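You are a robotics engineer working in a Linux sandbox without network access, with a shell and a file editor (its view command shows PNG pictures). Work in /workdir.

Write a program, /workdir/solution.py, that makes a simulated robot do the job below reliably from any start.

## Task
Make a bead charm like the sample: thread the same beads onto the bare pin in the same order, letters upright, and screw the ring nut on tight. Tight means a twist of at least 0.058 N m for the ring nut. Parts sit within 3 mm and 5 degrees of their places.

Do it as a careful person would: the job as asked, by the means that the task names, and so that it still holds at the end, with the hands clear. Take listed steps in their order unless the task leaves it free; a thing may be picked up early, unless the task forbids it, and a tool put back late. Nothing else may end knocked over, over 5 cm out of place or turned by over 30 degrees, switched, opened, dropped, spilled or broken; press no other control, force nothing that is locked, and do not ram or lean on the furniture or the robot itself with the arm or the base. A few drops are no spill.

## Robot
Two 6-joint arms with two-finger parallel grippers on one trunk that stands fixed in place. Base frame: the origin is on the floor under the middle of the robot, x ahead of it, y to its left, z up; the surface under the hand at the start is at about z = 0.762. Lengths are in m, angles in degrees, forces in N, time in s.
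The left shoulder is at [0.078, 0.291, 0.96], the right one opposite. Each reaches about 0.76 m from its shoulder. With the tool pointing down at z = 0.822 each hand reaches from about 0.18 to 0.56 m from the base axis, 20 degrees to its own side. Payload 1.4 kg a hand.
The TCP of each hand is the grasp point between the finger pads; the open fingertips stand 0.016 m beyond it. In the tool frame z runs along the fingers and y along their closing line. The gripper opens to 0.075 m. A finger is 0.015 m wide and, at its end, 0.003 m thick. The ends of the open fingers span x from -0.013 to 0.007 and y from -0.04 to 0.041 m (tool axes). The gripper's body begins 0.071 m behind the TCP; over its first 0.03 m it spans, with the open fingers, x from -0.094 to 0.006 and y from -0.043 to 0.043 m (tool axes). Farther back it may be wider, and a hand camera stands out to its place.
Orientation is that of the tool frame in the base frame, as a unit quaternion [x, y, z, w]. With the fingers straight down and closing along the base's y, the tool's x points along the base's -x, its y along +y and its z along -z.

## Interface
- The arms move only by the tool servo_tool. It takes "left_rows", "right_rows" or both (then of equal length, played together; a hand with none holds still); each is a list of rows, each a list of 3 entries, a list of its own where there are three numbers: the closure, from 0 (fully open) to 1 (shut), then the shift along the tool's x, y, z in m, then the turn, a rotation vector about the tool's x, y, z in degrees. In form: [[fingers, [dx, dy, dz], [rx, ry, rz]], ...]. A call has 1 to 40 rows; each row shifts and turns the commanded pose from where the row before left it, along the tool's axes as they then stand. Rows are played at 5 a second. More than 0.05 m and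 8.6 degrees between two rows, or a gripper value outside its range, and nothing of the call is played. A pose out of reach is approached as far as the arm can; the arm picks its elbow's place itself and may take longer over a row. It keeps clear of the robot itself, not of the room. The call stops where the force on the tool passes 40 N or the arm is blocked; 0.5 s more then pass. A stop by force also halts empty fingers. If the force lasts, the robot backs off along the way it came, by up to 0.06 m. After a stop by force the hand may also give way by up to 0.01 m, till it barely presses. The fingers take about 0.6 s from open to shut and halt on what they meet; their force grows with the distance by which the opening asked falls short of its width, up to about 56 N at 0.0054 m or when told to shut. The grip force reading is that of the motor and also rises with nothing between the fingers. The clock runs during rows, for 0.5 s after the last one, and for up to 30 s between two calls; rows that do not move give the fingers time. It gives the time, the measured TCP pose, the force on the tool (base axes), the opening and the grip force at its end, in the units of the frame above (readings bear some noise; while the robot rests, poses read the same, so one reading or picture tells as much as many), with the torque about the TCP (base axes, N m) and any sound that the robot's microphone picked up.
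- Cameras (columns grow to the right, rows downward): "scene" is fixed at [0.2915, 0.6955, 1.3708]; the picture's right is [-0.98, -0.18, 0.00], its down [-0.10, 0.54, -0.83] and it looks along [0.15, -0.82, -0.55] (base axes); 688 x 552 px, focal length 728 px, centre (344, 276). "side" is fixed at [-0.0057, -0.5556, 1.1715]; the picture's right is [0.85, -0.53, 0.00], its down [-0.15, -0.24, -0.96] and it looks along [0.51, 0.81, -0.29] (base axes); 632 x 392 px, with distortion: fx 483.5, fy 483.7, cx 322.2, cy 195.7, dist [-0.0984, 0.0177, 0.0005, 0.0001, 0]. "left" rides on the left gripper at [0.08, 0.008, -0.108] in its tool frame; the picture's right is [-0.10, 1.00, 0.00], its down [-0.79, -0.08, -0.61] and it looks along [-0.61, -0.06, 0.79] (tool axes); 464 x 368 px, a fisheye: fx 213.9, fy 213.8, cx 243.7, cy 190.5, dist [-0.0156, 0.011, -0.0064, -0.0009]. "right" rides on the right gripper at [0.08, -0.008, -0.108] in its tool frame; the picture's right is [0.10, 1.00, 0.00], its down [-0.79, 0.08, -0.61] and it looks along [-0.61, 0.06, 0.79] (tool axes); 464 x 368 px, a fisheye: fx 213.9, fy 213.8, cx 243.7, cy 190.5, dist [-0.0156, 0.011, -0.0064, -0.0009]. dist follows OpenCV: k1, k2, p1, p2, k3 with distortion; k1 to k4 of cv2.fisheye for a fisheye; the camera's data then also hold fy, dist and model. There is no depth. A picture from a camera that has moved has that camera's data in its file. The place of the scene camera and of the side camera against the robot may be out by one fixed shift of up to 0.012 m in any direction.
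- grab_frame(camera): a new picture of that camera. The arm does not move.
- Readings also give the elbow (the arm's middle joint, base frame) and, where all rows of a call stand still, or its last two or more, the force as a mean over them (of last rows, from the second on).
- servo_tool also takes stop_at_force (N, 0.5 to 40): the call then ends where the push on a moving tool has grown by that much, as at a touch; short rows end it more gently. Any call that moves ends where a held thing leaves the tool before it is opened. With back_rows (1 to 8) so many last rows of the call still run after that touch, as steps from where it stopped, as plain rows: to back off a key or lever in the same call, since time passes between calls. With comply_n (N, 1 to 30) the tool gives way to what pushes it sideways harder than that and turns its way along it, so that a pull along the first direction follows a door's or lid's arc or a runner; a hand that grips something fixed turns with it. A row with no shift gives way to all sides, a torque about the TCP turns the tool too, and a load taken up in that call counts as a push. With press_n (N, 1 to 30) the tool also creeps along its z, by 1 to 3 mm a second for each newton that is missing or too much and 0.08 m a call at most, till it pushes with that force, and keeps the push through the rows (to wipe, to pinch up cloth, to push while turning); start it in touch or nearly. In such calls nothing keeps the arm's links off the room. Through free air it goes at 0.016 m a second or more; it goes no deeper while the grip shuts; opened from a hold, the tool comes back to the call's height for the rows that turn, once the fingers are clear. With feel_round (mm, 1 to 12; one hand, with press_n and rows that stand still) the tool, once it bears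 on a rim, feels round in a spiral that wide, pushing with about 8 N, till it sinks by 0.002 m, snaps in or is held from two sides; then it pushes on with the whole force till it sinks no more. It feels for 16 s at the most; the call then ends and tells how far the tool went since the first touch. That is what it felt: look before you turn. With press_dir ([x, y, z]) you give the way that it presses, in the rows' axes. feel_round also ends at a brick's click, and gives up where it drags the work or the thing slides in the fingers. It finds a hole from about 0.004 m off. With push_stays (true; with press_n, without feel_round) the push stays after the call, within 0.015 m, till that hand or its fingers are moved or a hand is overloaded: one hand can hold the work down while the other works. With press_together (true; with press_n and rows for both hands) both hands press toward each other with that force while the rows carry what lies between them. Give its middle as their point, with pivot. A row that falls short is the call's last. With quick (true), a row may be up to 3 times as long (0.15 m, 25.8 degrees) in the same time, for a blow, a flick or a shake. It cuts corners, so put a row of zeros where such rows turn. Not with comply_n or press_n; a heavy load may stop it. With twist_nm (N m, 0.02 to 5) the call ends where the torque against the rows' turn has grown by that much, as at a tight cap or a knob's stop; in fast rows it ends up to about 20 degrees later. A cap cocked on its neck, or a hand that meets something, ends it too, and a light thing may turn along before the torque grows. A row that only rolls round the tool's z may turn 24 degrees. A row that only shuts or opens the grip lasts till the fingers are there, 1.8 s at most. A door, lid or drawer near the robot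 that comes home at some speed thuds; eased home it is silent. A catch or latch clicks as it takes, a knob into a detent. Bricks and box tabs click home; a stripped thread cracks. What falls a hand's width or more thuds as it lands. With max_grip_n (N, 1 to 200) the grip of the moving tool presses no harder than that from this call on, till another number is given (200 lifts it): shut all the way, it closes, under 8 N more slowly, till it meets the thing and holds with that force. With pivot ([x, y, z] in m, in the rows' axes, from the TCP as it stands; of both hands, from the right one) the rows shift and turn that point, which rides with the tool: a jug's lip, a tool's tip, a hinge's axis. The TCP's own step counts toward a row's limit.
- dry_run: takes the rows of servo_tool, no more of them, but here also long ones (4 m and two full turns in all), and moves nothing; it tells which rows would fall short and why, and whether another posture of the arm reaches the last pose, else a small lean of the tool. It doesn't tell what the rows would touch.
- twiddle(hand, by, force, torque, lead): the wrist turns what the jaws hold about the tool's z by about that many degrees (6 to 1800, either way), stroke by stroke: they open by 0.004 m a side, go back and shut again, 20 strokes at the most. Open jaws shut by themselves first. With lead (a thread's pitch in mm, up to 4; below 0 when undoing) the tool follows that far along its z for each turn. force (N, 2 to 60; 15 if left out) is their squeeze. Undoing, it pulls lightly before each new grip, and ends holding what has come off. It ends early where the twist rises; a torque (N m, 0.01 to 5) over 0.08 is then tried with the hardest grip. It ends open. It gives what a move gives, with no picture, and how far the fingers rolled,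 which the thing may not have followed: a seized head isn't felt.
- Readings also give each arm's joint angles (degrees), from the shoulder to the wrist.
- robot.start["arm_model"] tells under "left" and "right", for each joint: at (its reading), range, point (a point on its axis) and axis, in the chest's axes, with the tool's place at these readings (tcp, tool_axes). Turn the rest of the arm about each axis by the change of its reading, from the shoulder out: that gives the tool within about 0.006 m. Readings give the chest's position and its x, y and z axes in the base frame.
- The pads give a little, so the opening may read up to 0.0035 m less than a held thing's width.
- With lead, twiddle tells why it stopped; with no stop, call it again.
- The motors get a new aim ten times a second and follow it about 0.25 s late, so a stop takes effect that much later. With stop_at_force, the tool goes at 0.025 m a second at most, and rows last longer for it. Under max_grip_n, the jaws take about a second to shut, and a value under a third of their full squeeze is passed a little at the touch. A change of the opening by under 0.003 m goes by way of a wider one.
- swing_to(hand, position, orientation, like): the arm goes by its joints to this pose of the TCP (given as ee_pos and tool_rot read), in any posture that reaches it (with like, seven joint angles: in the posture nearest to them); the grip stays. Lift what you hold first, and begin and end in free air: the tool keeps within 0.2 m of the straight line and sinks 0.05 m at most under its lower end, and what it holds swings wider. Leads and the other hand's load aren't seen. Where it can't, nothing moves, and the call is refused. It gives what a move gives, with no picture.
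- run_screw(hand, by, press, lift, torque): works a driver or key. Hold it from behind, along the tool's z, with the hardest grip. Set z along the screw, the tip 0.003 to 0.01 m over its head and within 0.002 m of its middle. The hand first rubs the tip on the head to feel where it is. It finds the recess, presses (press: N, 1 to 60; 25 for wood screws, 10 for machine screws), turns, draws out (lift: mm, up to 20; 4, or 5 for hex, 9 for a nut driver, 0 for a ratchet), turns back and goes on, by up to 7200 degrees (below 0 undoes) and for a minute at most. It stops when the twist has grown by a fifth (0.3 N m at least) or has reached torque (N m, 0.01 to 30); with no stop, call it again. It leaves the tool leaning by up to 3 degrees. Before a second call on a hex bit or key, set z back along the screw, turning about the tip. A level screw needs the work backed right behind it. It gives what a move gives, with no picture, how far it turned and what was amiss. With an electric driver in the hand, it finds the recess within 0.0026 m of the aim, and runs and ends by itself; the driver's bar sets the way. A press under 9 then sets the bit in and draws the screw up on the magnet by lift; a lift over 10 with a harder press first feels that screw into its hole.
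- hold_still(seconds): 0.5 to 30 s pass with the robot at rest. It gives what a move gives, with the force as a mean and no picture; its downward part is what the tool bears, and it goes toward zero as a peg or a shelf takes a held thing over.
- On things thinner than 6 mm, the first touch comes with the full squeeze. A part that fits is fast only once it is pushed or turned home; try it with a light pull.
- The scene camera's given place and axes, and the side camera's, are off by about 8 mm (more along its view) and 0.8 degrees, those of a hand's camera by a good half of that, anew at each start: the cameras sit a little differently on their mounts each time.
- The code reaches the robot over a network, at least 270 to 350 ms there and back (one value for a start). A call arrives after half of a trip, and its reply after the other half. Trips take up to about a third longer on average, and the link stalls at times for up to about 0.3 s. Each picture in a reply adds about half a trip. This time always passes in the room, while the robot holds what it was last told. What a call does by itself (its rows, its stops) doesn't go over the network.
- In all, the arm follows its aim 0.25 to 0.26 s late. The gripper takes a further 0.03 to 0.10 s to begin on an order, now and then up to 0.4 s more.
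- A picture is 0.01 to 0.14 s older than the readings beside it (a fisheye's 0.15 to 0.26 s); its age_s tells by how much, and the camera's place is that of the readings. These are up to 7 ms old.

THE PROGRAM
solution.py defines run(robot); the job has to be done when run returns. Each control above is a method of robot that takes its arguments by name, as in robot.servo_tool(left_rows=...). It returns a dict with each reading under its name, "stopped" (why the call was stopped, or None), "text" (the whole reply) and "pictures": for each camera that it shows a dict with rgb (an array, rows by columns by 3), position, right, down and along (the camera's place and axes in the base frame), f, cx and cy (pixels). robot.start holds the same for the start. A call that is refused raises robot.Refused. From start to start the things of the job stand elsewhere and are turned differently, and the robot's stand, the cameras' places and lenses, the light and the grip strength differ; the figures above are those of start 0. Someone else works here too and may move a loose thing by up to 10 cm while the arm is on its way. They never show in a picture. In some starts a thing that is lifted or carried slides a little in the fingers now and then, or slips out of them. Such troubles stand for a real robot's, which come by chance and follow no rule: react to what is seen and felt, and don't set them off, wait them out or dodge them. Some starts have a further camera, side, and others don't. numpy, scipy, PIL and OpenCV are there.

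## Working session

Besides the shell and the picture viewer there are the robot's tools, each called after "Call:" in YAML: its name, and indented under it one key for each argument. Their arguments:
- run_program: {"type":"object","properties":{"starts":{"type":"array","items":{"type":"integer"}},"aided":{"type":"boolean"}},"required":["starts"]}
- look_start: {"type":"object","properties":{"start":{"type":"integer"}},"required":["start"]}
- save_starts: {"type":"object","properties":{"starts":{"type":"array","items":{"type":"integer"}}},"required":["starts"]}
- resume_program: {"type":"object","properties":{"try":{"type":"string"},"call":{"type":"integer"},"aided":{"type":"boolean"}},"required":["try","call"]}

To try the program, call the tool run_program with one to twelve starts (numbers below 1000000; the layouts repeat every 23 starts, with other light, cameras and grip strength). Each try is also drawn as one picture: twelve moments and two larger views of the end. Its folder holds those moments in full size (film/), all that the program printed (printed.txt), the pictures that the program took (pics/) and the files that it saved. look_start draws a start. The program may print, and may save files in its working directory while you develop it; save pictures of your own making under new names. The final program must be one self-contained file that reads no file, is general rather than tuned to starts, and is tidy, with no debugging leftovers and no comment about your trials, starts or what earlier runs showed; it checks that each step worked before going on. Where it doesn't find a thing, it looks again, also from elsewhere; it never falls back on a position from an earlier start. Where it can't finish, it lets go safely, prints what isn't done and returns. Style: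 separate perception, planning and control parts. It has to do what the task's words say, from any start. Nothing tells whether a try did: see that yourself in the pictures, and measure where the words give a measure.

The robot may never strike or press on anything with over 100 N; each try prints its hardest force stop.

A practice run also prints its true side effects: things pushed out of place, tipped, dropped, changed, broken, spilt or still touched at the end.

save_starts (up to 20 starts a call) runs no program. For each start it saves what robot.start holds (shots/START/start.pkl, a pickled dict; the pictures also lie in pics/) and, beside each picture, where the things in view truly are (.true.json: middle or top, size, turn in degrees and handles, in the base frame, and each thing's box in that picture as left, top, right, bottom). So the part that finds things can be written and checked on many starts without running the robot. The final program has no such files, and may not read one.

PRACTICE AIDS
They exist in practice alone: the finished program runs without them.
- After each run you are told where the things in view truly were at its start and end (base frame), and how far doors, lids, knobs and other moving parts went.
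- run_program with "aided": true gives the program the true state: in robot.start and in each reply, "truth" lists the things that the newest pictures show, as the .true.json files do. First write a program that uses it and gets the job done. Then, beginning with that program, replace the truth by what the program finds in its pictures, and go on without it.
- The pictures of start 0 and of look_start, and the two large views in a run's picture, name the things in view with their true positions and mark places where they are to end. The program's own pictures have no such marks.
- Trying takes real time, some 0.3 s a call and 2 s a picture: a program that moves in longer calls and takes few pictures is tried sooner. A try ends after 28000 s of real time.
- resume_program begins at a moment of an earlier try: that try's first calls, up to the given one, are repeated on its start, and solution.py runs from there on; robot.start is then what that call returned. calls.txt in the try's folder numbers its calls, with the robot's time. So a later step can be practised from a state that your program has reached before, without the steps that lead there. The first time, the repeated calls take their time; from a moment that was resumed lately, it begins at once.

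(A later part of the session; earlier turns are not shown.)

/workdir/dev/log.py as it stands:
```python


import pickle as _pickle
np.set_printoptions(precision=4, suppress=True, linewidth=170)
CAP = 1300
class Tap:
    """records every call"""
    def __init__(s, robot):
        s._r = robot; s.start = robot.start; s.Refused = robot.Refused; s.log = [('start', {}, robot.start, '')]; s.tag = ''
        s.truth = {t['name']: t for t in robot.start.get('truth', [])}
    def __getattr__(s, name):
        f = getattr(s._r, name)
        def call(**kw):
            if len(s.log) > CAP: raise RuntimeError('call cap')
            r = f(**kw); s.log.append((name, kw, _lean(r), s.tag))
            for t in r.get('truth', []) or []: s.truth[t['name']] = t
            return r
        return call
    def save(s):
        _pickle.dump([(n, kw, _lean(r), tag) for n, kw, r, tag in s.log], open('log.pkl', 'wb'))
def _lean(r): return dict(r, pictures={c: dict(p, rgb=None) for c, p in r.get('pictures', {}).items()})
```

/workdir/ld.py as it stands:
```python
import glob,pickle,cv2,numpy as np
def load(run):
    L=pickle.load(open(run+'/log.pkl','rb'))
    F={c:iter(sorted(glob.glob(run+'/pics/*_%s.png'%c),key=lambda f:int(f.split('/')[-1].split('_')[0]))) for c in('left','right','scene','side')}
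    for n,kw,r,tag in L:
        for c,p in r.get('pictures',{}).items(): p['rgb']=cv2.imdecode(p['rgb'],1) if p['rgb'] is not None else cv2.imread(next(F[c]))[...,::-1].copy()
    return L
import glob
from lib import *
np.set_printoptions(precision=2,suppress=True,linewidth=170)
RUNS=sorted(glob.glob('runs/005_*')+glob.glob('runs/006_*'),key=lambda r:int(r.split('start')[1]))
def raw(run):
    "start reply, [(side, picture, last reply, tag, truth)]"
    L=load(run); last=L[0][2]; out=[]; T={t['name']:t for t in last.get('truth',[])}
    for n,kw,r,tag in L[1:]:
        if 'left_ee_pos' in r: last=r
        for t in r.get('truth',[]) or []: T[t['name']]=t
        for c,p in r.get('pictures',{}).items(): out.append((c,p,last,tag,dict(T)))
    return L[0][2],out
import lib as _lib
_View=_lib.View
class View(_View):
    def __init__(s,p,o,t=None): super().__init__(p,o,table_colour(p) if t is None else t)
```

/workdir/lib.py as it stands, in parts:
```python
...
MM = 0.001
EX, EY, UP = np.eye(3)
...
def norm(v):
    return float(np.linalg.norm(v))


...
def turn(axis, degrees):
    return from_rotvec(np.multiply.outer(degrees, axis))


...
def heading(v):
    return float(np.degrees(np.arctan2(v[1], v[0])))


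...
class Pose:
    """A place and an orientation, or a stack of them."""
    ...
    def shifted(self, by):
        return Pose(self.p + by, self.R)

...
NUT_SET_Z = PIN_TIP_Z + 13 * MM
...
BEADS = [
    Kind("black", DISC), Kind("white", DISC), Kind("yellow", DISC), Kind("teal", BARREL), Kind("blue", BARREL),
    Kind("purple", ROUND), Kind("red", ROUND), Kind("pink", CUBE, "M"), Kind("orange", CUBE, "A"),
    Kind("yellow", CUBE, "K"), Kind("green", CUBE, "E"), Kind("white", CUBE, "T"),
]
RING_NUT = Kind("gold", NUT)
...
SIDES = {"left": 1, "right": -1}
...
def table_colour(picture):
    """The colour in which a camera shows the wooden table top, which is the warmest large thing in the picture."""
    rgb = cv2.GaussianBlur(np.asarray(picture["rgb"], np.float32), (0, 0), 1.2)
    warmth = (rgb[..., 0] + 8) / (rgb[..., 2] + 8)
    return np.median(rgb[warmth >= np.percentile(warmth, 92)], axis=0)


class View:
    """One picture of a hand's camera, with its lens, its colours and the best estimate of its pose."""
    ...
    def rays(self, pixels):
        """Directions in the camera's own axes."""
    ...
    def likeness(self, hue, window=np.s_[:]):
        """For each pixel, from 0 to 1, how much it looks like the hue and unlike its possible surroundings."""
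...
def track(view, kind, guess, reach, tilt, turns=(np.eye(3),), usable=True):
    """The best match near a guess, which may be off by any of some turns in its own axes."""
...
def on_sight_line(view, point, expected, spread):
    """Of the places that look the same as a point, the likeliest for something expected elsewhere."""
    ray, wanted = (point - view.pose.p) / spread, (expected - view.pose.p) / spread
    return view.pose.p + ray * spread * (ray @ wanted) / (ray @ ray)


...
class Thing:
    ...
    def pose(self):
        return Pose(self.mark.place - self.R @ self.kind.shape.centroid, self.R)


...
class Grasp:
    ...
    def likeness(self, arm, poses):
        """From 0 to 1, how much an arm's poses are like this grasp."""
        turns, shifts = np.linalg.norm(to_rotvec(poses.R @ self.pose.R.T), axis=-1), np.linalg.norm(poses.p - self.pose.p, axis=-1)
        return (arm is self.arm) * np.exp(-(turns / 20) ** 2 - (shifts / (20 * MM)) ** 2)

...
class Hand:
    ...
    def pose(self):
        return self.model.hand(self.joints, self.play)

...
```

```bash
cd /workdir; sed -n 186,266p solution.py; sed -n 556,782p solution.py; sed -n 843,860p solution.py; sed -n 960,1104p solution.py
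```

```text
        """Whether it is the same all round and either way up."""
        return self.name in ("disc", "round", "barrel")

    def depth(self, R):
        """How far the part reaches below its middle when it is turned like this."""
        return -(self.points @ R[2]).min()


DISC = Shape.turned("disc", (7.3, 6), (9.3, 5.2), (11.6, 3.7), (12.6, 1.8), (13, 0))
ROUND = Shape.turned("round", (5.1, 9.5), (7.7, 7.6), (9.6, 5.2), (10.6, 2.7), (11, 0))
BARREL = Shape.turned("barrel", (7, 11), (8, 8.8), (8.9, 6), (9.35, 3), (9.5, 0), faces=on_ends(7, 22))
CUBE = Shape("letter", 18 * MM, 18 * MM,
             (MM * np.vstack([(7.3 + 1.7 * unit(np.indices((2, 2, 2)).T.reshape(-1, 3))) * corner
                              for corner in product((-1, 1), repeat=3)]),),
             faces=on_cube([[(-8.3, -8.3), (8.3, -8.3), (8.3, 8.3), (-8.3, 8.3)]], ends=(-1, 1)))
NUT = Shape("nut", 35 * MM, 23 * MM, (lathe([(8, -17.5), (8, -7)]), lathe([(8, -7), (3.1, -2)])),
            RING_MIDDLE + RING_RADIUS * turn(EY, np.arange(0, 360, 9)) @ EX, centroid=-4.5 * MM * UP)

# log(R/G), log(B/G) and log brightness, each against that of the table top
COLOURS = {
    "black": (-0.22, 0.31, -0.85), "white": (-0.23, 0.27, 0.45), "teal": (-0.92, 0.25, -0.50),
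    "green": (-0.76, -0.28, -0.30), "yellow": (-0.11, -0.66, 0.10), "orange": (0.28, -0.34, -0.15),
    "pink": (0.18, 0.48, 0.15), "purple": (0.13, 0.88, -0.20), "red": (0.69, 0.40, -0.35),
    "blue": (-0.65, 0.90, -0.50), "gold": (0.06, -0.55, -0.20),
}
WOOD, BOARD, PAPER = (0.0, 0.0, 0.0), (-0.27, 0.35, 0.0), (-0.14, 0.39, 0.48)
HUES = {name: ("warm" if name in ("yellow", "orange", "gold") else name) for name in COLOURS}

# The two ends of each stroke of a letter, in mm from the middle of a face
LETTERS = {
    "A": [(-2.8, -6, -0.7, 6.4), (2.8, -6, 0.7, 6.4), (-0.8, -2.7, 0.8, -2.7)],
    "E": [(-1.7, -6, -1.7, 6.4), (-0.6, 5.3, 2.7, 5.3), (-0.4, 0.2, 2.5, 0.2), (-0.4, -5, 2.7, -5)],
    "K": [(-2.1, -6, -2.1, 6.6), (-0.2, 0.5, 2.2, 6.6), (0.3, 1, 2.6, -5.8)],
    "M": [(-4.1, -6.2, -4, 6.4), (4.2, -6.2, 4, 6.4), (-2.4, 6.4, -0.1, -6), (2.4, 6.4, 0.2, -6)],
    "T": [(-3, 5.5, 3, 5.5), (0, 4.4, 0, -5.8)],
}


@dataclass(frozen=True, eq=False)
class Kind:
    colour: str
    shape: Shape
    letter: str = ""

    def __str__(self):
        return "ring nut" if self.shape is NUT else f"{self.colour} {self.shape.name} bead"

    @cached_property
    def dark_marks(self):
        """The holes and the letters."""
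        holes = on_ends(3, self.shape.height / MM, (-1,) if self.shape is NUT else (-1, 1))
        if not self.letter:
            return holes
        lines = np.reshape(LETTERS[self.letter], (-1, 2, 2))
        aside = 1.25 * unit(lines[:, 1] - lines[:, 0])[:, None, ::-1] * (1, -1)
        return holes + on_cube(np.concatenate([lines + aside, lines[:, ::-1] - aside], axis=1))


BEADS = [
    Kind("black", DISC), Kind("white", DISC), Kind("yellow", DISC), Kind("teal", BARREL), Kind("blue", BARREL),
    Kind("purple", ROUND), Kind("red", ROUND), Kind("pink", CUBE, "M"), Kind("orange", CUBE, "A"),
    Kind("yellow", CUBE, "K"), Kind("green", CUBE, "E"), Kind("white", CUBE, "T"),
]
RING_NUT = Kind("gold", NUT)


def kinds_of(hue):
    return [kind for kind in [*BEADS, RING_NUT] if HUES[kind.colour] == hue]


# ======================================================================================
# Known beforehand: the robot's arms and hands
# ======================================================================================

SIDES = {"left": 1, "right": -1}
STAND_FRONT, STAND_TOP = 0.175, 0.845
FULL_OPENING = 75 * MM
FINGER_FRONT = 6 * MM
FINGER_Z = MM * np.array([16, 8, 0, -8, -16, -24, -32, -42, -55])
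FINGER_BACK = MM * np.array([-3.1, -12.9, -21.1, -27.6, -34.3, -41, -62, -94, -94])
FINGER_THICKNESS = MM * np.array([2.85, 4.2, 5.7, 6.95, 9.7, 13.2, 16.4, 20.6, 25])

@dataclass(eq=False)
class Match:
    """A fitted pose; `cost` ranks fits in one patch, `gain` is the share of the part's contrast that is explained."""
    kind: Kind
    pose: Pose
    cost: float = np.inf
    gain: float = 0.0
    off_colour: float = 0.0

    @property
    def belief(self):
        return self.gain / (1 + (self.off_colour / 0.3) ** 4)


def by_cost(match):
    return match.cost


def by_odds(match):
    """Like `by_cost`, but slow to believe that a part stands on its head."""
    return match.cost * (1.15 if match.pose.axis[2] < -0.5 and not match.kind.shape.is_round else 1)


def descend(errors, change, steps, rounds):
    """Lessen a sum of squared errors by Gauss-Newton along some steps; gives the change and that sum."""
    now = errors(change)
    for _ in range(rounds):
        slopes = np.stack([errors(change + one) - now for one in steps], axis=1)
        move = -np.linalg.solve(slopes.T @ slopes, slopes.T @ now) @ steps
        trials = [(errors(change + share * move), change + share * move) for share in (0.5, 1.3, 3)]
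        better, moved = min(trials, key=lambda trial: trial[0] @ trial[0])
        settled = better @ better > now @ now - 0.1
        if better @ better < now @ now:
            now, change = better, moved
        if settled:
            break
    return change, now @ now


def picture_axes(view, point):
    """The directions in which a point would move straight right and straight down in the picture."""
    return (shortest_turn(view.pose.axis, point - view.pose.p) @ view.pose.R).T[:2]


def scan_shifts(view, point, reach):
    """Shifts of a point, two pixels apart, within a reach or within a pair of them along the picture's right and down."""
    stride = 2 / view.scale(point)
    marks = np.arange(-(np.max(reach) // stride), np.max(reach) // stride + 1) * stride
    return np.array([shift for shift in product(marks, repeat=2) if norm(np.divide(shift, reach)) <= 1]) @ picture_axes(view, point)


class Patch:
    """The window of a picture in which a part of some hue is sought, with the ground behind the part filled in."""
    GAMMA, BLUR, INK = 2.2, 1.0, 0.08
    OUTLIER, NOISE = 0.12, 0.3

    def __init__(self, view, centre, radius, hue, core=13.5 * MM, usable=True):
        """The part is taken to lie within the radius, and any pixel within `core` to be part of it."""
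        self.view, self.blur, self.unveiled, self.veil = view, self.BLUR, 1.0, 0.0
        middle, size = view.project(centre), radius * view.scale(centre)
        limits = np.array(view.clear.shape[::-1]) - 1
        low, high = (np.clip(middle + side * (size + 6), 0, limits).astype(int) for side in (-1, 1))
        self.window = np.s_[low[1]:high[1] + 1, low[0]:high[0] + 1]
        self.grid = np.dstack(np.mgrid[self.window][::-1]).astype(np.float32)
        self.offsets = np.float32((self.grid - middle) / size)
        self.usable = (view.framed & usable)[self.window]
        self.near = self.usable & (np.linalg.norm(self.offsets, axis=-1) < 1 + 2 / size)
        light = view.rgb[self.window] ** self.GAMMA
        self.exposure = light.mean() + 1
        self.light = light / self.exposure
        likeness = view.likeness(hue, self.window) * self.near * view.clear[self.window]
        self.colour = unit(np.tensordot(likeness ** 2 * np.exp(-3 * np.sum(self.offsets ** 2, axis=-1)), self.light) + 1e-6)
        like = likeness > 0.5
        if hue in ("black", "white"):
            like &= ~ndimage.binary_propagation(like & grown(~self.near, 1), mask=like)
        own = grown(like, 2) | (np.linalg.norm(self.offsets, axis=-1) * radius < core)
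        self._cut_out(ndimage.binary_fill_holes(own), self.near)

    def _cut_out(self, hidden, matched):
        nearest = ndimage.distance_transform_edt(hidden | ~self.usable, return_distances=False, return_indices=True)
        filled = cv2.GaussianBlur(self.light[tuple(nearest)], (0, 0), 0.8)
        self.ground = np.where(hidden[..., None], filled, self.light)[matched]
        self.pixels, self.colours = self.grid[matched], self.light[matched]
        self.weights = (cv2.GaussianBlur(self.light, (0, 0), 1)[matched].mean(1, keepdims=True) + 0.05) ** -0.5 / self.GAMMA
        u, v = self.offsets[matched].T
        self.shading = np.stack([np.ones_like(u), u, v, u * u, u * v, v * v], axis=1)

    def tighten(self, match, margin=2.5):
        """Take the ground from just outside a match's outline."""
        outside = self._outside(match.kind.shape, match.pose, self.grid.reshape(-1, 2)).min(0).reshape(self.near.shape)
        self._cut_out(outside < margin, self.near & (outside < margin + 2))

    @staticmethod
    def _beyond(polygons, pixels):
        """How far each pixel lies outside each convex polygon, and the polygons' least widths."""
        normals = unit(np.roll(polygons, -1, axis=1) - polygons)[..., ::-1] * (1, -1)
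        normals *= np.sign(np.sum((polygons - polygons.mean(1, keepdims=True)) * normals, axis=-1, keepdims=True))
        offsets = np.sum(polygons * normals, axis=-1, keepdims=True)
        widths = (offsets - normals @ polygons.transpose(0, 2, 1)).max(-1).min(-1)
        return (np.float32(normals) @ pixels.T - np.float32(offsets)).max(1), np.float32(widths)[:, None]

    def _outside_hull(self, points, pixels):
        outline = cv2.convexHull(np.float32(self.view.project(points)))
        return self._beyond(outline.reshape(1, -1, 2).astype(float), pixels)[0][0]

    def _outside(self, shape, pose, pixels):
        """How far each pixel lies outside each piece of the shape."""
        distances = [self._outside_hull(pose.apply(piece), pixels) for piece in shape.pieces]
        if shape.wire is not None:
            x, y = np.float32(self.view.project(pose.apply(shape.wire))).T[..., None]
            nearest = np.sqrt(((x - pixels[:, 0]) ** 2 + (y - pixels[:, 1]) ** 2).min(0))
            distances.append(nearest - WIRE_RADIUS * self.view.scale(pose.p))
        return np.float32(distances)

    def _cover(self, outside):
        x = outside / np.float32(self.blur)
        return 0.5 - 0.5 * np.tanh(x * (0.798 + 0.0357 * x * x))

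    def _marks(self, marks, pose):
        """The cover of each of the marks that face the camera."""
        eye, covers = pose.inverse().apply(self.view.pose.p), []
        for normal, polygons in marks:
            if normal @ (eye - polygons[0, 0]) > 0:
                beyond, widths = self._beyond(self.view.project(pose.apply(polygons)), self.pixels)
                covers.append((self._cover(beyond) - self._cover(beyond + widths)).sum(0))
        return covers

    def _paint(self, kind, pose):
        """The part's cover of each pixel, and the picture as the drawing best gives it."""
        outside = self._outside(kind.shape, pose, self.pixels)
        cover, pieces = self._cover(outside.min(0)), self._cover(outside)
        pieces *= cover / (pieces.sum(0) + 1e-6)
        shading = self.shading[:, :3 if kind.shape is CUBE else 6]
        lit = np.column_stack([piece[:, None] * shading for piece in pieces] + self._marks(kind.shape.faces, pose))
        ink = np.minimum(sum(self._marks(kind.dark_marks, pose), np.zeros_like(cover)), 1)
        layers = np.column_stack([lit * (1 - (1 - self.INK) * ink)[:, None], cover]).astype(float) * self.unveiled
        tints = np.vstack([np.tile(self.colour, (lit.shape[1], 1)), unit(np.ones(3))])
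        behind = (1 - cover)[:, None] * self.ground * self.unveiled + self.veil
        weighted = (layers * self.weights ** 2).T
        firmness = np.diag(np.r_[np.full(lit.shape[1], 0.02), 0.3 * cover.sum() + 1])
        amounts = np.linalg.solve(weighted @ layers * (tints @ tints.T) + firmness,
                                  np.sum(weighted @ (self.colours - behind) * tints, axis=1))
        return cover, behind + np.maximum(layers @ (amounts[:, None] * tints), 0)

    def _robust(self, errors):
        errors = errors * self.weights
        return errors * (1 + np.sum(errors ** 2, axis=1, keepdims=True) / self.OUTLIER ** 2) ** -0.25 / self.NOISE

    def misfit(self, kind, pose):
        return self._robust(self.colours - self._paint(kind, pose)[1]).ravel()

    def cost(self, kind, pose):
        return np.sum(self.misfit(kind, pose) ** 2)

    def scan(self, kind, pose, reach):
        return min(map(pose.shifted, scan_shifts(self.view, pose.p, reach)), key=partial(self.cost, kind))

    def refine(self, kind, guess, shift, tilt, start=None, rounds=6):
        """Fit the pose, taking the guess as good to `shift` along and to `tilt` about its own axes."""
        spread = np.r_[shift * np.ones(3), tilt * np.array([1, 1, not kind.shape.is_round]), 0.1]
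        steps = np.diag([0.1 * MM] * 3 + [0.5] * 3 + [0.03])[spread > 0]

        def pose_at(change):
            self.blur = np.clip(self.BLUR + change[6], 0.6, 1.5)
            return guess @ Pose(change[:3], from_rotvec(change[3:6]))

        def errors(change):
            return np.r_[self.misfit(kind, pose_at(change)), change / np.maximum(spread, 1e-9)]

        start = start or guess
        change = np.r_[guess.inverse().apply(start.p), to_rotvec(guess.R.T @ start.R), 0] * (spread > 0)
        change, cost = descend(errors, change, steps, rounds)
        cover = self._paint(kind, pose_at(change))[0] ** 8
        bare = np.sum(self._robust(self.colours - self.ground) ** 2)
        tone = tones_of((self.exposure * cover @ self.colours / (cover.sum() + 1e-6)) ** (1 / self.GAMMA))
        off_colour = norm((tone - self.view.wood_tone - COLOURS[kind.colour])[:2])
        return Match(kind, pose_at(change), cost, 1 - cost / (bare + 1e-6), off_colour)


class GripPatch(Patch):
    """The window in which a resting camera sees the other hand's fingers and their load before a known backdrop."""
    RADIUS = 27 * MM

    def __init__(self, view, backdrop, centre, kind, opening):
        super().__init__(view, centre, self.RADIUS, HUES[kind.colour])
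        self.kind = kind
        self.fingers = (finger_sections(opening, FINGER_Z[:6]) + np.array([0.7, 0.7, -0.5])[:, None, None] * MM * EX).reshape(2, -1, 3)
        gain = np.median(view.rgb[view.clear] / (backdrop.rgb[view.clear] + 0.1), axis=0)
        points = view.pose.apply(view.rays(self.pixels) * norm(centre - view.pose.p))
        self.backdrop = (gain * sample(backdrop.rgb, backdrop.project(points))) ** self.GAMMA / self.exposure

    def _draw_fingers(self, hand):
        """Put the far finger before the backdrop and the near one before everything."""
        fingers = sorted(map(hand.apply, self.fingers), key=lambda points: norm(points[0] - self.view.pose.p))
        near, far = (self._cover(self._outside_hull(points, self.pixels))[:, None] for points in fingers)
        dark = np.median(self.colours[near[:, 0] >= 0.9 * near.max()], axis=0)
        self.ground, self.unveiled, self.veil = self.backdrop + far * (dark - self.backdrop), 1 - near, near * dark

    def fit(self, hand, inside, ray, reach):
        """The load's pose in the picture and in the hand, where it may have swivelled or sit elsewhere along a ray."""
        axes, handle = picture_axes(self.view, hand.p), inside.apply(self.kind.shape.handle)
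        spread = np.array([reach, reach, 2.5 * MM, 0.7 * MM, 0.1, 15])
        steps = np.diag([0.1 * MM] * 4 + [0.03, 0.5])

        def held(change):
            return inside.turned(turn(EY, change[5]), handle).shifted(change[2] * ray)

        def drawn(change):
            self.blur, shifted = np.clip(self.BLUR + change[4], 0.6, 1.5), hand.shifted(change[:2] @ axes)
            self._draw_fingers(shifted)
            return shifted @ held(change).shifted(change[3] * np.cross(EY, ray))

        def errors(change):
            return np.r_[self.misfit(self.kind, drawn(change)), change / spread]

        def best_of(changes):
            return min(changes, key=lambda change: norm(errors(change)))

        change = best_of(np.r_[axes @ shift, np.zeros(4)] for shift in scan_shifts(self.view, hand.p, reach))
        change, cost = descend(errors, best_of(change + slide * steps[2] for slide in range(-60, 61, 20)), steps[:5], 8)
        swivelled, swivelled_cost = descend(errors, best_of(change + swivel * steps[5] for swivel in range(-60, 61, 20)), steps, 6)
        if abs(swivelled[5]) > 6 and swivelled_cost < 0.7 * cost and self.kind.shape is not ROUND:
            change = swivelled
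        return drawn(change), held(change)




def track(view, kind, guess, reach, tilt, turns=(np.eye(3),), usable=True):
    """The best match near a guess, which may be off by any of some turns in its own axes."""
    patch = Patch(view, guess.p, kind.shape.radius + reach + MM, HUES[kind.colour], usable=usable)
    found = patch.scan(kind, guess, reach)
    drafts = sorted((patch.refine(kind, Pose(found.p, found.R @ R), 3 * MM, tilt, rounds=3) for R in turns), key=by_cost)
    patch.tighten(drafts[0])
    return min((patch.refine(kind, draft.pose, 2 * MM, tilt) for draft in drafts[:3]), key=by_cost)


def on_sight_line(view, point, expected, spread):
    """Of the places that look the same as a point, the likeliest for something expected elsewhere."""
    ray, wanted = (point - view.pose.p) / spread, (expected - view.pose.p) / spread
    return view.pose.p + ray * spread * (ray @ wanted) / (ray @ ray)


def see_held(shot, kind, inside, doubt_turn=False):
# Perception: the arms' true poses and the landmarks' places, from all pictures together
# ======================================================================================

class ArmModel:
    """How a hand's true pose follows from its joint readings.

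    The errors are: joint offsets, joint flex under gravity, a turn and a shift of the tool, and a shift of the base.
    """
    SPREAD = np.r_[[2.5] * 6, 0.01, 0.3, 0.4, 0.8, 0.8, 0.8, [0.7] * 3, [1.5 * MM] * 3, MM, MM, 3 * MM]
    PLAY = np.array([0.10, 0.10, 0.12, 0.20, 0.20, 0.25])

    def __init__(self, linkage, mount, slots):
        self.linkage, self.mount, self.slots = linkage, mount, slots
        self.errors = np.zeros(len(self.SPREAD))

    def _bent(self, joints):
        return self.errors[:6] + self.errors[6:12] * self.linkage.gravity_torques(joints)

    def _tool_error(self):
        return Pose(self.errors[15:18], from_rotvec(self.errors[12:15]))

    def chain(self, joints, play=0.0):
        tool, pivots, axes = self.linkage.chain(joints + self._bent(joints) + play)
        return (tool @ self._tool_error()).shifted(self.errors[18:]), pivots + self.errors[18:], axes

    def hand(self, joints, play=0.0):
        return self.chain(joints, play)[0]

    def joints(self, hand, play=0.0):
        """The readings at which the hand truly has this pose."""
        true = self.linkage.joints(hand.shifted(-self.errors[18:]) @ self._tool_error().inverse()) - play
        return true - self._bent(true - self._bent(true))


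@dataclass(eq=False)
class Landmark:
    slots: np.ndarray
    place: np.ndarray
    expected: np.ndarray
    spread: np.ndarray


@dataclass(eq=False)
class Shot:
    """A picture with the readings at which it was taken and what has been recognised in it."""
    arm: ArmModel
    view: View
    joints: np.ndarray
    play: np.ndarray
    sightings: dict = field(default_factory=dict)
    fitted: set = field(default_factory=set)
    key: object = field(default_factory=object)

    @cached_property
    def blobs(self):
        return find_blobs(self.view)

    @property
    def hand(self):
        return self.arm.hand(self.joints, self.play)

    def refresh(self):
        self.view.pose = self.hand @ self.arm.mount
        self.view.hide_hand(self.arm.mount)

    def sight(self, landmark, point, across, along=np.inf):
        """Note that the landmark shows at this point in the camera's axes, give or take so much."""
        weights = shortest_turn(UP, point).T / np.array([across, across, along])[:, None]
        self.sightings[landmark] = point, weights


class Gauge:
    """Least-squares adjustment of the arms' errors and the landmarks' places."""

    def __init__(self):
        self.size, self.arms, self.landmarks, self.equations = 0, [], [], {}

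    def _slots(self, count):
        self.size += count
        return np.arange(self.size - count, self.size)

    def add_arm(self, linkage, mount):
        self.arms.append(ArmModel(linkage, mount, self._slots(len(ArmModel.SPREAD))))
        return self.arms[-1]

    def add_landmark(self, place, spread):
        self.landmarks.append(Landmark(self._slots(3), np.array(place), np.array(place), np.array(spread)))
        return self.landmarks[-1]

    def adjust(self, shots, tolerances=(6, 3, 2)):
        """Work the given shots in anew, doubting sightings that are off by more than so many spreads."""
        for tolerance in tolerances:
            plays = [(shot, self._linearise(shot, tolerance)) for shot in shots]
            values = self._solve()
            for shot, play in plays:
                shot.play = play(values)
        for shot in shots:
            shot.refresh()

    def _solve(self):
        matrix, vector = np.zeros((self.size, self.size)), np.zeros(self.size)
        for arm in self.arms:
            matrix[arm.slots, arm.slots] = arm.SPREAD ** -2
        for mark in self.landmarks:
            weights = 1 / (mark.spread ** 2 + (mark.place - mark.expected) ** 2 / 2)
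            matrix[mark.slots, mark.slots], vector[mark.slots] = weights, weights * mark.expected
        for slots, block, part in self.equations.values():
            matrix[np.ix_(slots, slots)] += block
            vector[slots] += part
        values = np.linalg.solve(matrix, vector)
        for arm in self.arms:
            arm.errors = values[arm.slots]
        for mark in self.landmarks:
            mark.place = values[mark.slots]
        return values

    def _linearise(self, shot, tolerance):
        """Store the shot's normal equations with its joint play eliminated; gives a function for that play."""
        arm, marks = shot.arm, list(shot.sightings)
        if not marks:
            self.equations.pop(shot.key, None)
            return lambda values: shot.play
        hand, pivots, axes = arm.chain(shot.joints, shot.play)
        camera = hand @ arm.mount
        places = np.array([mark.place for mark in marks])
        points, weights = (np.array(column) for column in zip(*shot.sightings.values()))
        misfit = np.einsum("nij,nj->ni", weights, camera.inverse().apply(places) - points)
        trust = (1 + np.sum(misfit ** 2, axis=1) / tolerance ** 2) ** -0.5
        by_place = weights @ camera.R.T * trust[:, None, None]
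        axes, pivots = np.vstack([axes, hand.R.T]), np.vstack([pivots, np.tile(hand.p, (3, 1))])
        by_turn = -np.einsum("nij,nkj->nik", by_place, np.cross(np.radians(axes), places[:, None] - pivots))
        by_play = by_turn[..., :6].reshape(-1, 6)
        slopes = np.hstack([by_play, by_play * arm.linkage.gravity_torques(shot.joints), by_turn[..., 6:].reshape(-1, 3),
                            -(by_place @ hand.R).reshape(-1, 3), -by_place.reshape(-1, 3), block_diag(*by_place)])
        wanted = slopes @ np.r_[arm.errors, places.ravel()] + by_play @ shot.play - (misfit * trust[:, None]).ravel()
        firmness = np.linalg.inv(np.eye(len(wanted)) + (by_play * arm.PLAY ** 2) @ by_play.T)
        slots = np.concatenate([arm.slots] + [mark.slots for mark in marks])
        self.equations[shot.key] = slots, slopes.T @ firmness @ slopes, slopes.T @ firmness @ wanted
        return lambda values: arm.PLAY ** 2 * (by_play.T @ firmness @ (wanted - slopes @ values[slots]))


# ======================================================================================
# Perception: the table and what stands on it
# ======================================================================================
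```

```bash
cd /workdir; cat mk.sh; ls; cat rp.py | head -60
```

```text
cd /workdir; cat src/*.py > lib.py; F=""; for n in "$@"; do F="$F dev/$n.py"; done; cat lib.py dev/log.py $F > solution.py
an1.py
an10.py
an11.py
an12.py
an13.py
an14.py
an15.py
an16.py
an17.py
an18.py
an2.py
an3.py
an4.py
an5.py
an6.py
an7.py
an8.py
an9.py
build.sh
c1.txt
c2.txt
cal0.pkl
cal0.py
cal1.py
ch.py
cl.py
cm.py
cs.py
cs2.py
dev
dr.py
dr2.py
dr3.py
dr4.py
dr5.py
e1.py
e2.py
ed.py
el.py
ev1.py
ev1.sh
ev2.py
ev3.py
explib.py
fake.py
fe.py
fin.py
fin_035.png
fr.py
g1.py
g2.py
g3.py
g4.py
g5.py
g6.py
g7.py
g8.py
g9.py
ims0.pkl
ims1.pkl
kin.py
kin0.py
lay.py
ld.py
lib.py
lib_v5.py
m18.png
m18.py
mk.sh
mk_truth.py
mont.py
mt.py
nb.sh
nt.sh
par.sh
pics
plot.py
prep.py
pt.py
pt2.py
pt3.py
pt4.py
pt5.py
pv.py
pv2.py
rg.pkl
rg.py
rp.py
runs
shots
solution.py
src
src_old
src_v2
src_v3
src_v4
src_v5
start0
t1.py
t2.py
t3.py
t4.py
t5.py
t6.py
t_c.png
t_dark.png
t_s.png
t_w.png
tr.py
truth.pkl
tw.py
tz.py
v
v1.py
w1.py
w2.py
w3.py
w4.py
w5.py
w6.py
wd.py
we.pkl
we.py
we2.py
we3.pkl
we3.py
we4.pkl
we4.py
wn.py
wn2.py
wn3.py
wn4.py
"replay a run's log through lib until a hook raises Stop"
import sys,numpy as np,lib
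from lib import *
from ld import load
np.set_printoptions(precision=1,suppress=True,linewidth=190)
class Stop(BaseException): pass
def replay(run):
    L=load(run)
    class R:
        start=L[0][2]; Refused=ValueError
        def __init__(s): s.i=0
        def nxt(s,name):
            s.i+=1
            if s.i>=len(L) or L[s.i][0]!=name: print('diverged at',s.i); raise Stop
            return L[s.i][2]
        def servo_tool(s,**k): return s.nxt('servo_tool')
        def grab_frame(s,**k): return s.nxt('grab_frame')
    job=Job(R())
    try: job.do()
    except Stop: pass
    return job
```

```bash
cd /workdir; grep -n "NUT_SET_Z\|NUT_ENTRY\|PIN_TIP_Z =\|PIN_FOOT_Z\b.*=\|STACK_LENGTH\b.*=" solution.py | head; ls runs/036_start2018/pics | sort -n | head -8; cat > n1.py <<'EOF'
import sys, glob, json, os
import numpy as np, cv2
from lib import *
from PIL import Image
def pic(f):
    j=json.load(open(f[:-4]+'.json')); j['rgb']=np.array(Image.open(f).convert('RGB')); return j
d=sys.argv[1]; a=int(sys.argv[2]); n=int(sys.argv[3]); pin=np.array(eval(sys.argv[4]))
fs = sorted(glob.glob(d+'/pics/*.png'), key=lambda f:int(os.path.basename(f).split('_')[0]))
first={s:[f for f in fs if f.endswith(s+'.png')][0] for s in SIDES}
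fs=[f for f in fs if int(os.path.basename(f).split('_')[0])>=a][:n]
purple=[k for k in BEADS if k.colour=='purple'][0]
for f in fs:
    side=f[:-4].split('_')[-1]
    v=View(pic(f),0.04,table_colour(pic(first[side])))
    like=v.likeness('purple'); like[:,:200]=0; like[:,290:]=0; like[:80]=0; like[200:]=0
    m=(like>0.5).astype(np.uint8); k,l,st,c=cv2.connectedComponentsWithStats(m)
    if k<2: print(f,'no purple'); continue
    px=c[1+np.argmax(st[1:,4])]
    mid=np.r_[pin,0.917]
    ray=v.pose.R@v.rays(px)
    v.pose=Pose(mid-ray*norm(mid-v.pose.p),v.pose.R)
    for _ in range(2):
        mb=track(v,purple,Pose(mid),5*MM,1)
        v.pose=v.pose.shifted(mid-mb.pose.p)
    out=[]
    for z in (0.944,NUT_SET_Z):
        middle=np.r_[pin,z]; az=np.arange(0,180,15)
        mt=track(v,RING_NUT,Pose(middle),4*MM,6,turn(UP,az))
        out.append('b%.2f g%.2f oc%.2f z%.1f az%.0f'%(mt.belief,mt.gain,mt.off_colour,1000*on_sight_line(v,mt.pose.p,middle,np.array([1,1,10]))[2],heading(mt.pose.R[:,0])%180))
    print(os.path.basename(f),'bead b%.2f oc%.2f'%(mb.belief,mb.off_colour),'wood',v.wood_tone.round(2),' | '.join(out))
EOF
python3 n1.py runs/036_start2018 631 30 "(0.46,-0.045)"
```

```text
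119:PIN_FOOT_Z = TABLE_Z + 28 * MM
120:PIN_TIP_Z = TABLE_Z + 174 * MM
122:STACK_LENGTH = 137 * MM
126:NUT_SET_Z = PIN_TIP_Z + 13 * MM
127:NUT_ENTRY = 4.5 * MM
1440:        expected = foot + NUT_ENTRY * UP
2436:            scene.nut_height = NUT_SET_Z
2457:        self.scene.nut_height = NUT_SET_Z
000_left.json
000_left.png
000_right.json
000_right.png
000_scene.json
000_scene.png
000_side.json
000_side.png
631_right.png bead b0.94 oc0.07 wood [ 0.27 -0.29  4.62] b0.88 g0.89 oc0.09 z948.1 az87 | b0.88 g0.89 oc0.09 z948.1 az87
633_right.png bead b0.90 oc0.11 wood [ 0.25 -0.28  4.76] b0.86 g0.87 oc0.08 z948.1 az165 | b0.85 g0.86 oc0.08 z948.1 az164
640_right.png bead b0.91 oc0.10 wood [ 0.25 -0.28  4.79] b0.77 g0.82 oc0.15 z947.9 az131 | b0.66 g0.80 oc0.20 z948.2 az131
646_right.png bead b0.90 oc0.11 wood [ 0.25 -0.28  4.88] b0.70 g0.81 oc0.19 z947.7 az131 | b0.25 g0.78 oc0.36 z948.5 az129
652_right.png bead b0.91 oc0.10 wood [ 0.25 -0.28  4.74] b0.76 g0.82 oc0.16 z947.8 az132 | b0.33 g0.79 oc0.33 z948.1 az130
658_right.png bead b0.91 oc0.11 wood [ 0.25 -0.28  4.8 ] b0.75 g0.82 oc0.17 z947.8 az132 | b0.50 g0.81 oc0.27 z948.0 az129
665_right.png bead b0.91 oc0.09 wood [ 0.25 -0.28  4.69] b0.72 g0.81 oc0.18 z947.4 az132 | b0.59 g0.80 oc0.23 z947.4 az131
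670_right.png bead b0.91 oc0.09 wood [ 0.25 -0.28  4.7 ] b0.76 g0.83 oc0.17 z947.1 az132 | b0.63 g0.80 oc0.22 z947.5 az131
676_right.png bead b0.90 oc0.09 wood [ 0.25 -0.28  4.65] b0.78 g0.82 oc0.14 z947.0 az133 | b0.65 g0.82 oc0.21 z947.4 az132
682_right.png bead b0.89 oc0.11 wood [ 0.25 -0.28  4.71] b0.74 g0.78 oc0.15 z946.2 az132 | b0.37 g0.77 oc0.31 z946.6 az131
690_right.png bead b0.88 oc0.13 wood [ 0.25 -0.28  4.76] b0.76 g0.81 oc0.16 z946.4 az131 | b0.65 g0.81 oc0.21 z946.8 az132
696_right.png bead b0.88 oc0.12 wood [ 0.25 -0.28  4.71] b0.77 g0.81 oc0.15 z945.9 az133 | b0.39 g0.78 oc0.30 z946.1 az130
701_right.png bead b0.86 oc0.14 wood [ 0.25 -0.28  4.71] b0.76 g0.80 oc0.13 z945.5 az133 | b0.79 g0.82 oc0.14 z945.7 az133
717_right.png bead b0.87 oc0.12 wood [ 0.25 -0.28  4.72] b0.86 g0.87 oc0.10 z945.9 az161 | b0.85 g0.87 oc0.12 z945.9 az160
724_right.png bead b0.85 oc0.14 wood [ 0.25 -0.28  4.78] b0.77 g0.83 oc0.16 z945.5 az143 | b0.76 g0.83 oc0.17 z945.5 az143
734_right.png bead b0.84 oc0.14 wood [ 0.25 -0.28  4.75] b0.76 g0.79 oc0.13 z945.4 az142 | b0.76 g0.81 oc0.15 z945.5 az142
740_right.png bead b0.85 oc0.15 wood [ 0.25 -0.28  4.71] b0.62 g0.80 oc0.22 z945.5 az130 | b0.36 g0.74 oc0.30 z945.8 az129
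746_right.png bead b0.87 oc0.14 wood [ 0.25 -0.28  4.7 ] b0.85 g0.87 oc0.11 z946.1 az105 | b0.80 g0.83 oc0.13 z946.2 az104
754_right.png bead b0.85 oc0.15 wood [ 0.25 -0.28  4.79] b0.78 g0.79 oc0.08 z945.3 az103 | b0.79 g0.81 oc0.12 z945.5 az103
764_right.png bead b0.86 oc0.14 wood [ 0.25 -0.28  4.79] b0.84 g0.85 oc0.09 z946.0 az101 | b0.81 g0.84 oc0.13 z946.3 az101
770_right.png bead b0.85 oc0.15 wood [ 0.25 -0.28  4.76] b0.89 g0.89 oc0.06 z945.5 az101 | b0.85 g0.85 oc0.07 z945.6 az101
777_right.png bead b0.87 oc0.13 wood [ 0.25 -0.28  4.68] b0.84 g0.85 oc0.08 z945.5 az101 | b0.82 g0.84 oc0.12 z945.9 az101
787_right.png bead b0.86 oc0.13 wood [ 0.25 -0.28  4.7 ] b0.88 g0.88 oc0.06 z945.6 az101 | b0.86 g0.86 oc0.08 z945.9 az101
789_right.png bead b0.86 oc0.13 wood [ 0.25 -0.29  4.7 ] b0.83 g0.95 oc0.19 z945.0 az101 | b0.79 g0.95 oc0.20 z945.1 az101
795_right.png bead b0.83 oc0.15 wood [ 0.25 -0.28  4.82] b0.86 g0.87 oc0.10 z945.2 az97 | b0.71 g0.81 oc0.19 z945.8 az111
801_right.png bead b0.88 oc0.13 wood [ 0.25 -0.28  4.63] b0.81 g0.83 oc0.11 z945.7 az99 | b0.78 g0.80 oc0.11 z945.7 az98
809_right.png bead b0.85 oc0.14 wood [ 0.25 -0.28  4.75] b0.85 g0.85 oc0.08 z945.0 az99 | b0.84 g0.85 oc0.10 z945.4 az99
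818_right.png bead b0.85 oc0.14 wood [ 0.25 -0.28  4.77] b0.81 g0.81 oc0.06 z945.3 az102 | b0.82 g0.82 oc0.07 z945.4 az102
830_right.png bead b0.87 oc0.13 wood [ 0.25 -0.28  4.81] b0.85 g0.85 oc0.07 z945.5 az101 | b0.82 g0.82 oc0.09 z945.8 az101
836_right.png bead b0.84 oc0.15 wood [ 0.25 -0.28  4.73] b0.83 g0.83 oc0.07 z945.2 az102 | b0.81 g0.82 oc0.10 z945.5 az102
```

```bash
cd /workdir; cat dev/trace.py | head -150; cat nb.sh nt.sh; for d in runs/034_start*; do echo $d; grep -i "face\|stroke" $d/printed.txt | tail -2 | cut -c1-220; done
```

```text
import time as _time, traceback as _tb
_f = open('notes.txt', 'w')
TAP = None; JOB = None; _stack = []
def _fmt(x):
    if isinstance(x, np.ndarray): return ','.join('%.1f' % v for v in x.ravel())
    if isinstance(x, (float, np.floating)): return '%.2f' % x
    return str(x)
def say(*a): print(*map(_fmt, a), file=_f, flush=True)
def now(): return max(r.get('t', 0) for _, _, r, _ in TAP.log[-3:])
def tru(kind):
    t = TAP.truth.get(str(kind)); return t
def tc(kind):
    t = tru(kind); return np.array(t['centre']) if t else np.full(3, np.nan)
def tys(kind):
    t = tru(kind); return 'y%.0f t%.0f' % (t['yaw'], t['tilt']) if t else ''
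def ttip(): return np.r_[tc('charm pin')[:2], PIN_TIP_Z]
def tilt_of(R): return np.degrees(np.arccos(np.clip(R[2, 2], -1, 1)))
def wrapfn(owner, name, after=None, before=None, tag=False):
    f = owner[name] if isinstance(owner, dict) else getattr(owner, name)
    def g(*a, **k):
        if tag: _stack.append(name); TAP.tag = '/'.join(_stack)
        if before: before(*a, **k)
        try: r = f(*a, **k)
        except (Setback, Unfinished) as e:
            if not getattr(e, 'told', 0): say('!!', name, type(e).__name__, e); e.told = 1
            raise
        finally:
            if tag: _stack.pop(); TAP.tag = '/'.join(_stack)
        if after: after(r, *a, **k)
        return r
    if isinstance(owner, dict): owner[name] = g
    else: setattr(owner, name, g)
G = globals()
def _surveyed(r, job):
    sc = job.scene; say('survey t', now(), 'tip', (sc.tip.place - ttip())[:2] * 1e3, ''.join(k.letter or k.colour[0] for k in job.order), 'things', len(sc.things), 'missing', [str(k) for k in job.order + [RING_NUT] if not sc.find(k)])
def _grasp(g, arms, sc, th, like=None, un=()):
    say(' plan', 'LR'[arms.index(g.arm)], 'az %.0f lean %.0f%s eff %.0f cost %.1f' % (azimuth_of(g.pose), np.degrees(np.arcsin(g.pose.axis @ level(azimuth_of(g.pose)))), ('r%.0f' % np.degrees(np.arcsin(g.pose.R[2, 1])) if abs(g.pose.R[2, 1]) > .01 else '') + '*' * (not g.is_square), lean_against(right_way_up(th.kind.shape, g.pose.inverse() @ th.pose).axis), g.cost), 'at', th.pose.p * 1e3, 'err', (th.pose.p - tc(th.kind)) * 1e3, 'y%.0f t%.0f' % (heading(th.R[:, 0]), tilt_of(th.R)), '/', tys(th.kind), 'B', th.belief)
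_last = {}
def _held(r, shot, kind, inside, doubt=False):
    m = _fits[1]; P = shot.hand @ r
    if r is inside or norm(r.p - inside.p) > 1.2 * MM or angle_between(r.axis, inside.axis) > 3 or doubt:
        say('  held', 'UNSEEN' if r is inside else (r.p - inside.p) * 1e3, 'turn %.0f t%.0f' % (angle_between(r.axis, inside.axis), tilt_of(P.R)), '/', tys(kind), 'B', m.gain, 'cost', np.array([f.cost for f in _fits[1:]]).round(), 'op', shot.view.opening * 1e3)
_fits = []
wrapfn(Patch, 'refine', lambda r, *a, **k: _fits.append(r))
def _relerr(job, hand):
    "believed minus true place of the load against the tip: depth, side, up"
    ld = hand.load; e = ((hand.pose @ ld.inside).p - job.scene.tip.place) - (tc(ld.kind) - ttip())
    return turn(UP, -azimuth_of(hand.pose)) @ e * 1e3
DATA = []
def npics(): return sum(len(e[2].get('pictures', {})) for e in TAP.log[1:])
def _pose(P): return (P.p.copy(), P.R.copy())
def _premeasure(w, view, shot, seen, kind, inside):
    DATA.append(dict(kind=(BEADS + [RING_NUT]).index(kind), pic=npics() - 1, back=_last['back'], wcam=_pose(w.backdrop.pose), hcam=_pose(shot.view.pose), hand=_pose(shot.hand), mount=_pose(shot.arm.mount), wmount=_pose(_last['wmount']),
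        inside=_pose(inside), tip=w.tip.copy(), aim=w.aim.copy(), knows=w.knows_height, seen=seen.copy(), lost=seen is w.aim, opening=shot.view.opening, truth=tru(kind), pin=tru('charm pin')))
wrapfn(Watch, 'measure', before=_premeasure)
def _measure(r, job, hand, watch, shot=None):
    k = hand.load.kind; Z = turn(UP, -azimuth_of(hand.pose)); d = DATA[-1]; ins = hand.load.inside
    true = tc(k) + hand.pose.R @ ins.R @ k.shape.foot - ttip()
    say('   gap', _stack[-1][:4], Z @ r * 1e3, 'err', Z @ (r - true) * 1e3, 'slide %.1f swiv %.0f' % (norm(ins.p - d['inside'][0]) * 1e3, angle_between(ins.axis, d['inside'][1][:, 2])), 't%.0f' % tilt_of(hand.pose.R @ ins.R), tys(k), 'pin t%.0f' % tru('charm pin')['tilt'], 'LOST' * d['lost'], 'n', len(TAP.log))
def _posted(w, job, hand, skip):
    _last.update(back=npics() - 1, wmount=job.other(hand).model.mount); v = w.backdrop.pose.p - w.tip
    say('  watch d %.0f aside %.0f' % (norm(v) * 1e3, wrap(heading(-v) - azimuth_of(hand.pose))), 'off', (w.tip - job.scene.tip.place) * 1e3, 'clar', _last.get('tip', 0))
def _ring(r, job, hand, lean, az, guess, sure): say('  ring az %.0f guess %.0f+-%.0f ring %.0f' % (az, guess % 180, 0 if sure else 90, r % 180), '/ %.0f' % (tru(RING_NUT)['yaw'] % 180 if tru(RING_NUT) else -1), 'z', job.scene.nut_height * 1e3, tc(RING_NUT)[2] * 1e3, 'B', _last['track'].belief)
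def _twist(r, job, hand, by, speed, tq): say('  twist by %.0f' % by, 'end %.0f' % azimuth_of(hand.pose), 'op', _last['op'], hand.opening * 1e3, 'F', hand.reply[hand.side + '_grasp_force'], (r or '')[:70][28:])
wrapfn(Job, 'survey', _surveyed, tag=True)
wrapfn(Job, 'add', before=lambda job, k: say('==', k, 't', now(), 'cpu %.0f' % _time.process_time()))
for _n in ('approach', 'pick', 'line_up', 'hover', 'is_on_pin', 'thread', 'drop_bead', 'start_nut', 'tighten', 'check_charm', 'travel', 'check_load'): wrapfn(Job, _n, tag=_n not in ('travel', 'check_load'))
for _n in ('set_down', 'recover', 'look_at', 'sweep', 'jog', 'confirm'): wrapfn(Job, _n, before=lambda *a, n=_n: 'survey' in _stack[:1] and n == 'sweep' or say(' >', n), tag=True)
wrapfn(G, 'plan_grasp', _grasp)
def _route(r, arm, ob, start, goal, op, load=None):
    path = np.vstack([np.linspace(a, b, 30) for a, b in zip([start] + r, r)]); g = np.minimum(*[x[:, 0] for x in ob.arm_gaps(arm, path, op, load)])
    if g.min() < min(0.025, 0.8 * g[0], 0.8 * g[-1]): say('  ROUTE', len(r), np.array([g[0], g.min(), g[-1]]) * 1e3)
wrapfn(G, 'plan_route', _route)
wrapfn(G, 'track', lambda r, *a, **k: _last.update(track=r))
wrapfn(G, 'find_pin_tip', lambda r, *a, **k: _last.update(tip=r[1]))
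wrapfn(G, 'see_held', _held, lambda *a, **k: _fits.clear())
wrapfn(G, 'stack_evidence', lambda r, v, k, f: say('  stack', r, 'true z', tc(k)[2] * 1e3, tys(k)))
wrapfn(G, 'read_stack', lambda r, *a: say(' read', ''.join(k.letter or k.colour[0] for k in r[0]), r[1]))
wrapfn(G, 'plan_strokes', lambda r, *a: say(' range', np.array(r)))
wrapfn(Scene, 'inspect', lambda r, sc, shot, th: th in sc.things or say(' gone'))
wrapfn(Scene, 'follow_up', lambda r, sc, shot, th: say('  follow', r, 'err', (th.pose.p - tc(th.kind)) * 1e3, 'y%.0f t%.0f' % (heading(th.R[:, 0]), tilt_of(th.R)), 'B', _last['track'].belief))
wrapfn(Hand, 'ease_off', before=lambda h: h.bears_down and say('  TOUCH', h.reply[h.side + '_contact_force'][2]))
wrapfn(HoleSearch, 'best', lambda r, s: say('  aim', np.array([norm(r) * 1e3])))
wrapfn(Job, 'measure', _measure)
wrapfn(Job, 'post_watch', _posted, tag=True)
wrapfn(Job, 'face_ring', _ring, tag=True)
wrapfn(Job, 'twist', _twist, before=lambda job, hand, *a: _last.update(op=hand.opening * 1e3))
_run = run
def run(robot):
    global TAP
    TAP = Tap(robot)
    try: _run(TAP)
    except Exception as e: say('EXC', repr(e) if 'call cap' in repr(e) else _tb.format_exc()[-700:]); print('EXC', repr(e)[:100])
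    finally: say('end t', now(), 'calls', len(TAP.log), 'cpu %.0f' % _time.process_time()); TAP.save(); _pickle.dump(DATA, open('data.pkl', 'wb'))
# brief notes: one line per part
for r in "$@"; do echo "#### $r"; awk '
/^==/{if(l)print l; l=$2" "$3":"; next}
/^ plan/{p=" "$2$4"/"$6"/c"$10; if($NF<0.5)p=p"(B"$NF")"; if(p!=lp)l=l p; lp=p; next}
/^  follow False/{l=l" FOLLOW-FAIL"; next}
/^  held/{if($2=="UNSEEN")l=l" unseen"; else {split($2,a,","); if(a[1]^2+a[3]^2>4||$4>3)l=l" slid("$2",a"$4","$8")"}; next}
/^   gap/{if($9>0)l=l" SWIV"$9; if($2=="line"){n++; e=$5}; if($2=="thre"){split($3,g,","); split($5,f,","); if(n)l=l" "n"["e"]"; n=0; l=l" "int(-g[3]+.5)"/"int(f[3]-g[3]+.5)}; next}
/^  stack/{l=l" s"$2; next}
/^  ring|^  twist|^  follow|^ range|^  watch|^  aim/{next}
{l=l" <"$0">"}
END{print l}' runs/$r/notes.txt; done
sed -e 's/array//g' -e 's/\(\.[0-9]\)[0-9]*/\1/g' -e 's/[](),[]/ /g' -e 's/\. / /g' -e 's/  */ /g' -e 's/None //' $1/notes.txt | cut -c1-${2:-130}
runs/034_start1001
runs/034_start1002
runs/034_start1019
runs/034_start1024
runs/034_start1032
runs/034_start1048
runs/034_start1056
runs/034_start1060
runs/034_start1080
runs/034_start1092
runs/034_start1095
runs/034_start37
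```

```bash
cd /workdir; for d in runs/03[234]_start*; do echo -n "$d  "; grep "^  ring" $d/notes.txt | awk '{for(i=1;i<=NF;i++) if($i=="z"){z=$(i+1); t=$(i+2)}; if(NR==2){z0=z;t0=t}; n++} END{print n, "first",z0,t0,"last",z,t}'; done; grep "ring\|twist" runs/034_start1001/notes.txt | tail -40 | cut -c1-150
```

```text
runs/034_start1001  19 first 949.17 949.00 last 944.82 944.00
runs/034_start1002  16 first 949.22 949.00 last 944.60 944.00
runs/034_start1019  18 first 949.28 949.00 last 944.80 944.00
runs/034_start1024  19 first 949.21 949.00 last 944.70 944.00
runs/034_start1032  16 first 949.08 949.00 last 946.85 944.00
runs/034_start1048  19 first 949.04 949.00 last 944.25 944.00
runs/034_start1056  18 first 949.19 949.00 last 944.55 944.00
runs/034_start1060  16 first 949.14 949.00 last 942.93 944.00
runs/034_start1080  16 first 949.02 949.00 last 944.69 944.00
runs/034_start1092  16 first 948.91 949.00 last 944.28 944.00
runs/034_start1095  16 first 949.07 949.00 last 944.49 944.00
runs/034_start37  18 first 948.85 949.00 last 944.25 944.00
== ring nut t 618.60 cpu 126
  twist by 45 end -74 op 3.50 3.50 F 25.90 
  ring az -27 guess 106+-90 ring 106 / 107 z 949.24 949.00 B 0.81
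  ring az 51 guess 106+-0 ring 106 / 107 z 949.17 949.00 B 0.86
  twist by 156 end -105 op 3.60 3.60 F 14.90 
  ring az 51 guess 75+-0 ring 75 / 77 z 948.99 948.00 B 0.88
  twist by 155 end -105 op 3.40 3.40 F 15.20 
  ring az 51 guess 75+-0 ring 75 / 76 z 948.82 948.00 B 0.85
  twist by 156 end -104 op 3.50 3.50 F 14.70 
  ring az 51 guess 75+-0 ring 75 / 77 z 948.50 948.00 B 0.89
  twist by 156 end -105 op 3.60 3.60 F 14.70 
  ring az 51 guess 75+-0 ring 75 / 76 z 948.18 947.00 B 0.88
  twist by 156 end -105 op 3.80 3.80 F 14.30 
  ring az 51 guess 75+-0 ring 75 / 76 z 947.71 947.00 B 0.92
  twist by 156 end -105 op 3.50 3.50 F 15.00 
  ring az 51 guess 75+-0 ring 75 / 76 z 947.32 946.00 B 0.89
  twist by 156 end -105 op 3.60 3.60 F 9.20 
  ring az 51 guess 75+-0 ring 75 / 77 z 946.87 946.00 B 0.90
  twist by 156 end -105 op 3.90 3.90 F 14.70 
  ring az 51 guess 75+-0 ring 75 / 77 z 946.50 946.00 B 0.87
  twist by 156 end -105 op 3.90 3.90 F 15.00 
  ring az 51 guess 75+-0 ring 75 / 77 z 946.18 945.00 B 0.85
  twist by 156 end -105 op 3.70 3.70 F 12.60 
  ring az 51 guess 75+-0 ring 75 / 77 z 945.73 945.00 B 0.89
  twist by 156 end -105 op 3.70 3.70 F 14.30 
  ring az 51 guess 75+-0 ring 75 / 76 z 945.33 944.00 B 0.88
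  twist by 156 end -104 op 3.60 5.50 F 16.90 
  ring az 51 guess 76+-0 ring 76 / 88 z 945.04 944.00 B 0.81
  twist by 155 end -104 op 13.10 4.00 F 12.10 
  ring az 51 guess 76+-0 ring 76 / 80 z 944.96 944.00 B 0.87
  twist by 155 end 41 op 11.00 12.80 F 9.80 : the torque grew by the amount asked; the
  ring az 51 guess 41+-90 ring 76 / 78 z 944.76 944.00 B 0.82
  twist by 40 end 14 op 9.00 9.70 F 29.50 
  ring az 51 guess 11+-90 ring 50 / 44 z 944.98 944.00 B 0.82
  twist by 40 end 12 op 4.00 10.90 F 14.00 
  ring az 51 guess 11+-90 ring 52 / 42 z 944.86 944.00 B 0.83
  twist by 40 end 12 op 3.60 10.80 F 14.50 
  ring az 51 guess 11+-90 ring 51 / 42 z 944.82 944.00 B 0.86
```

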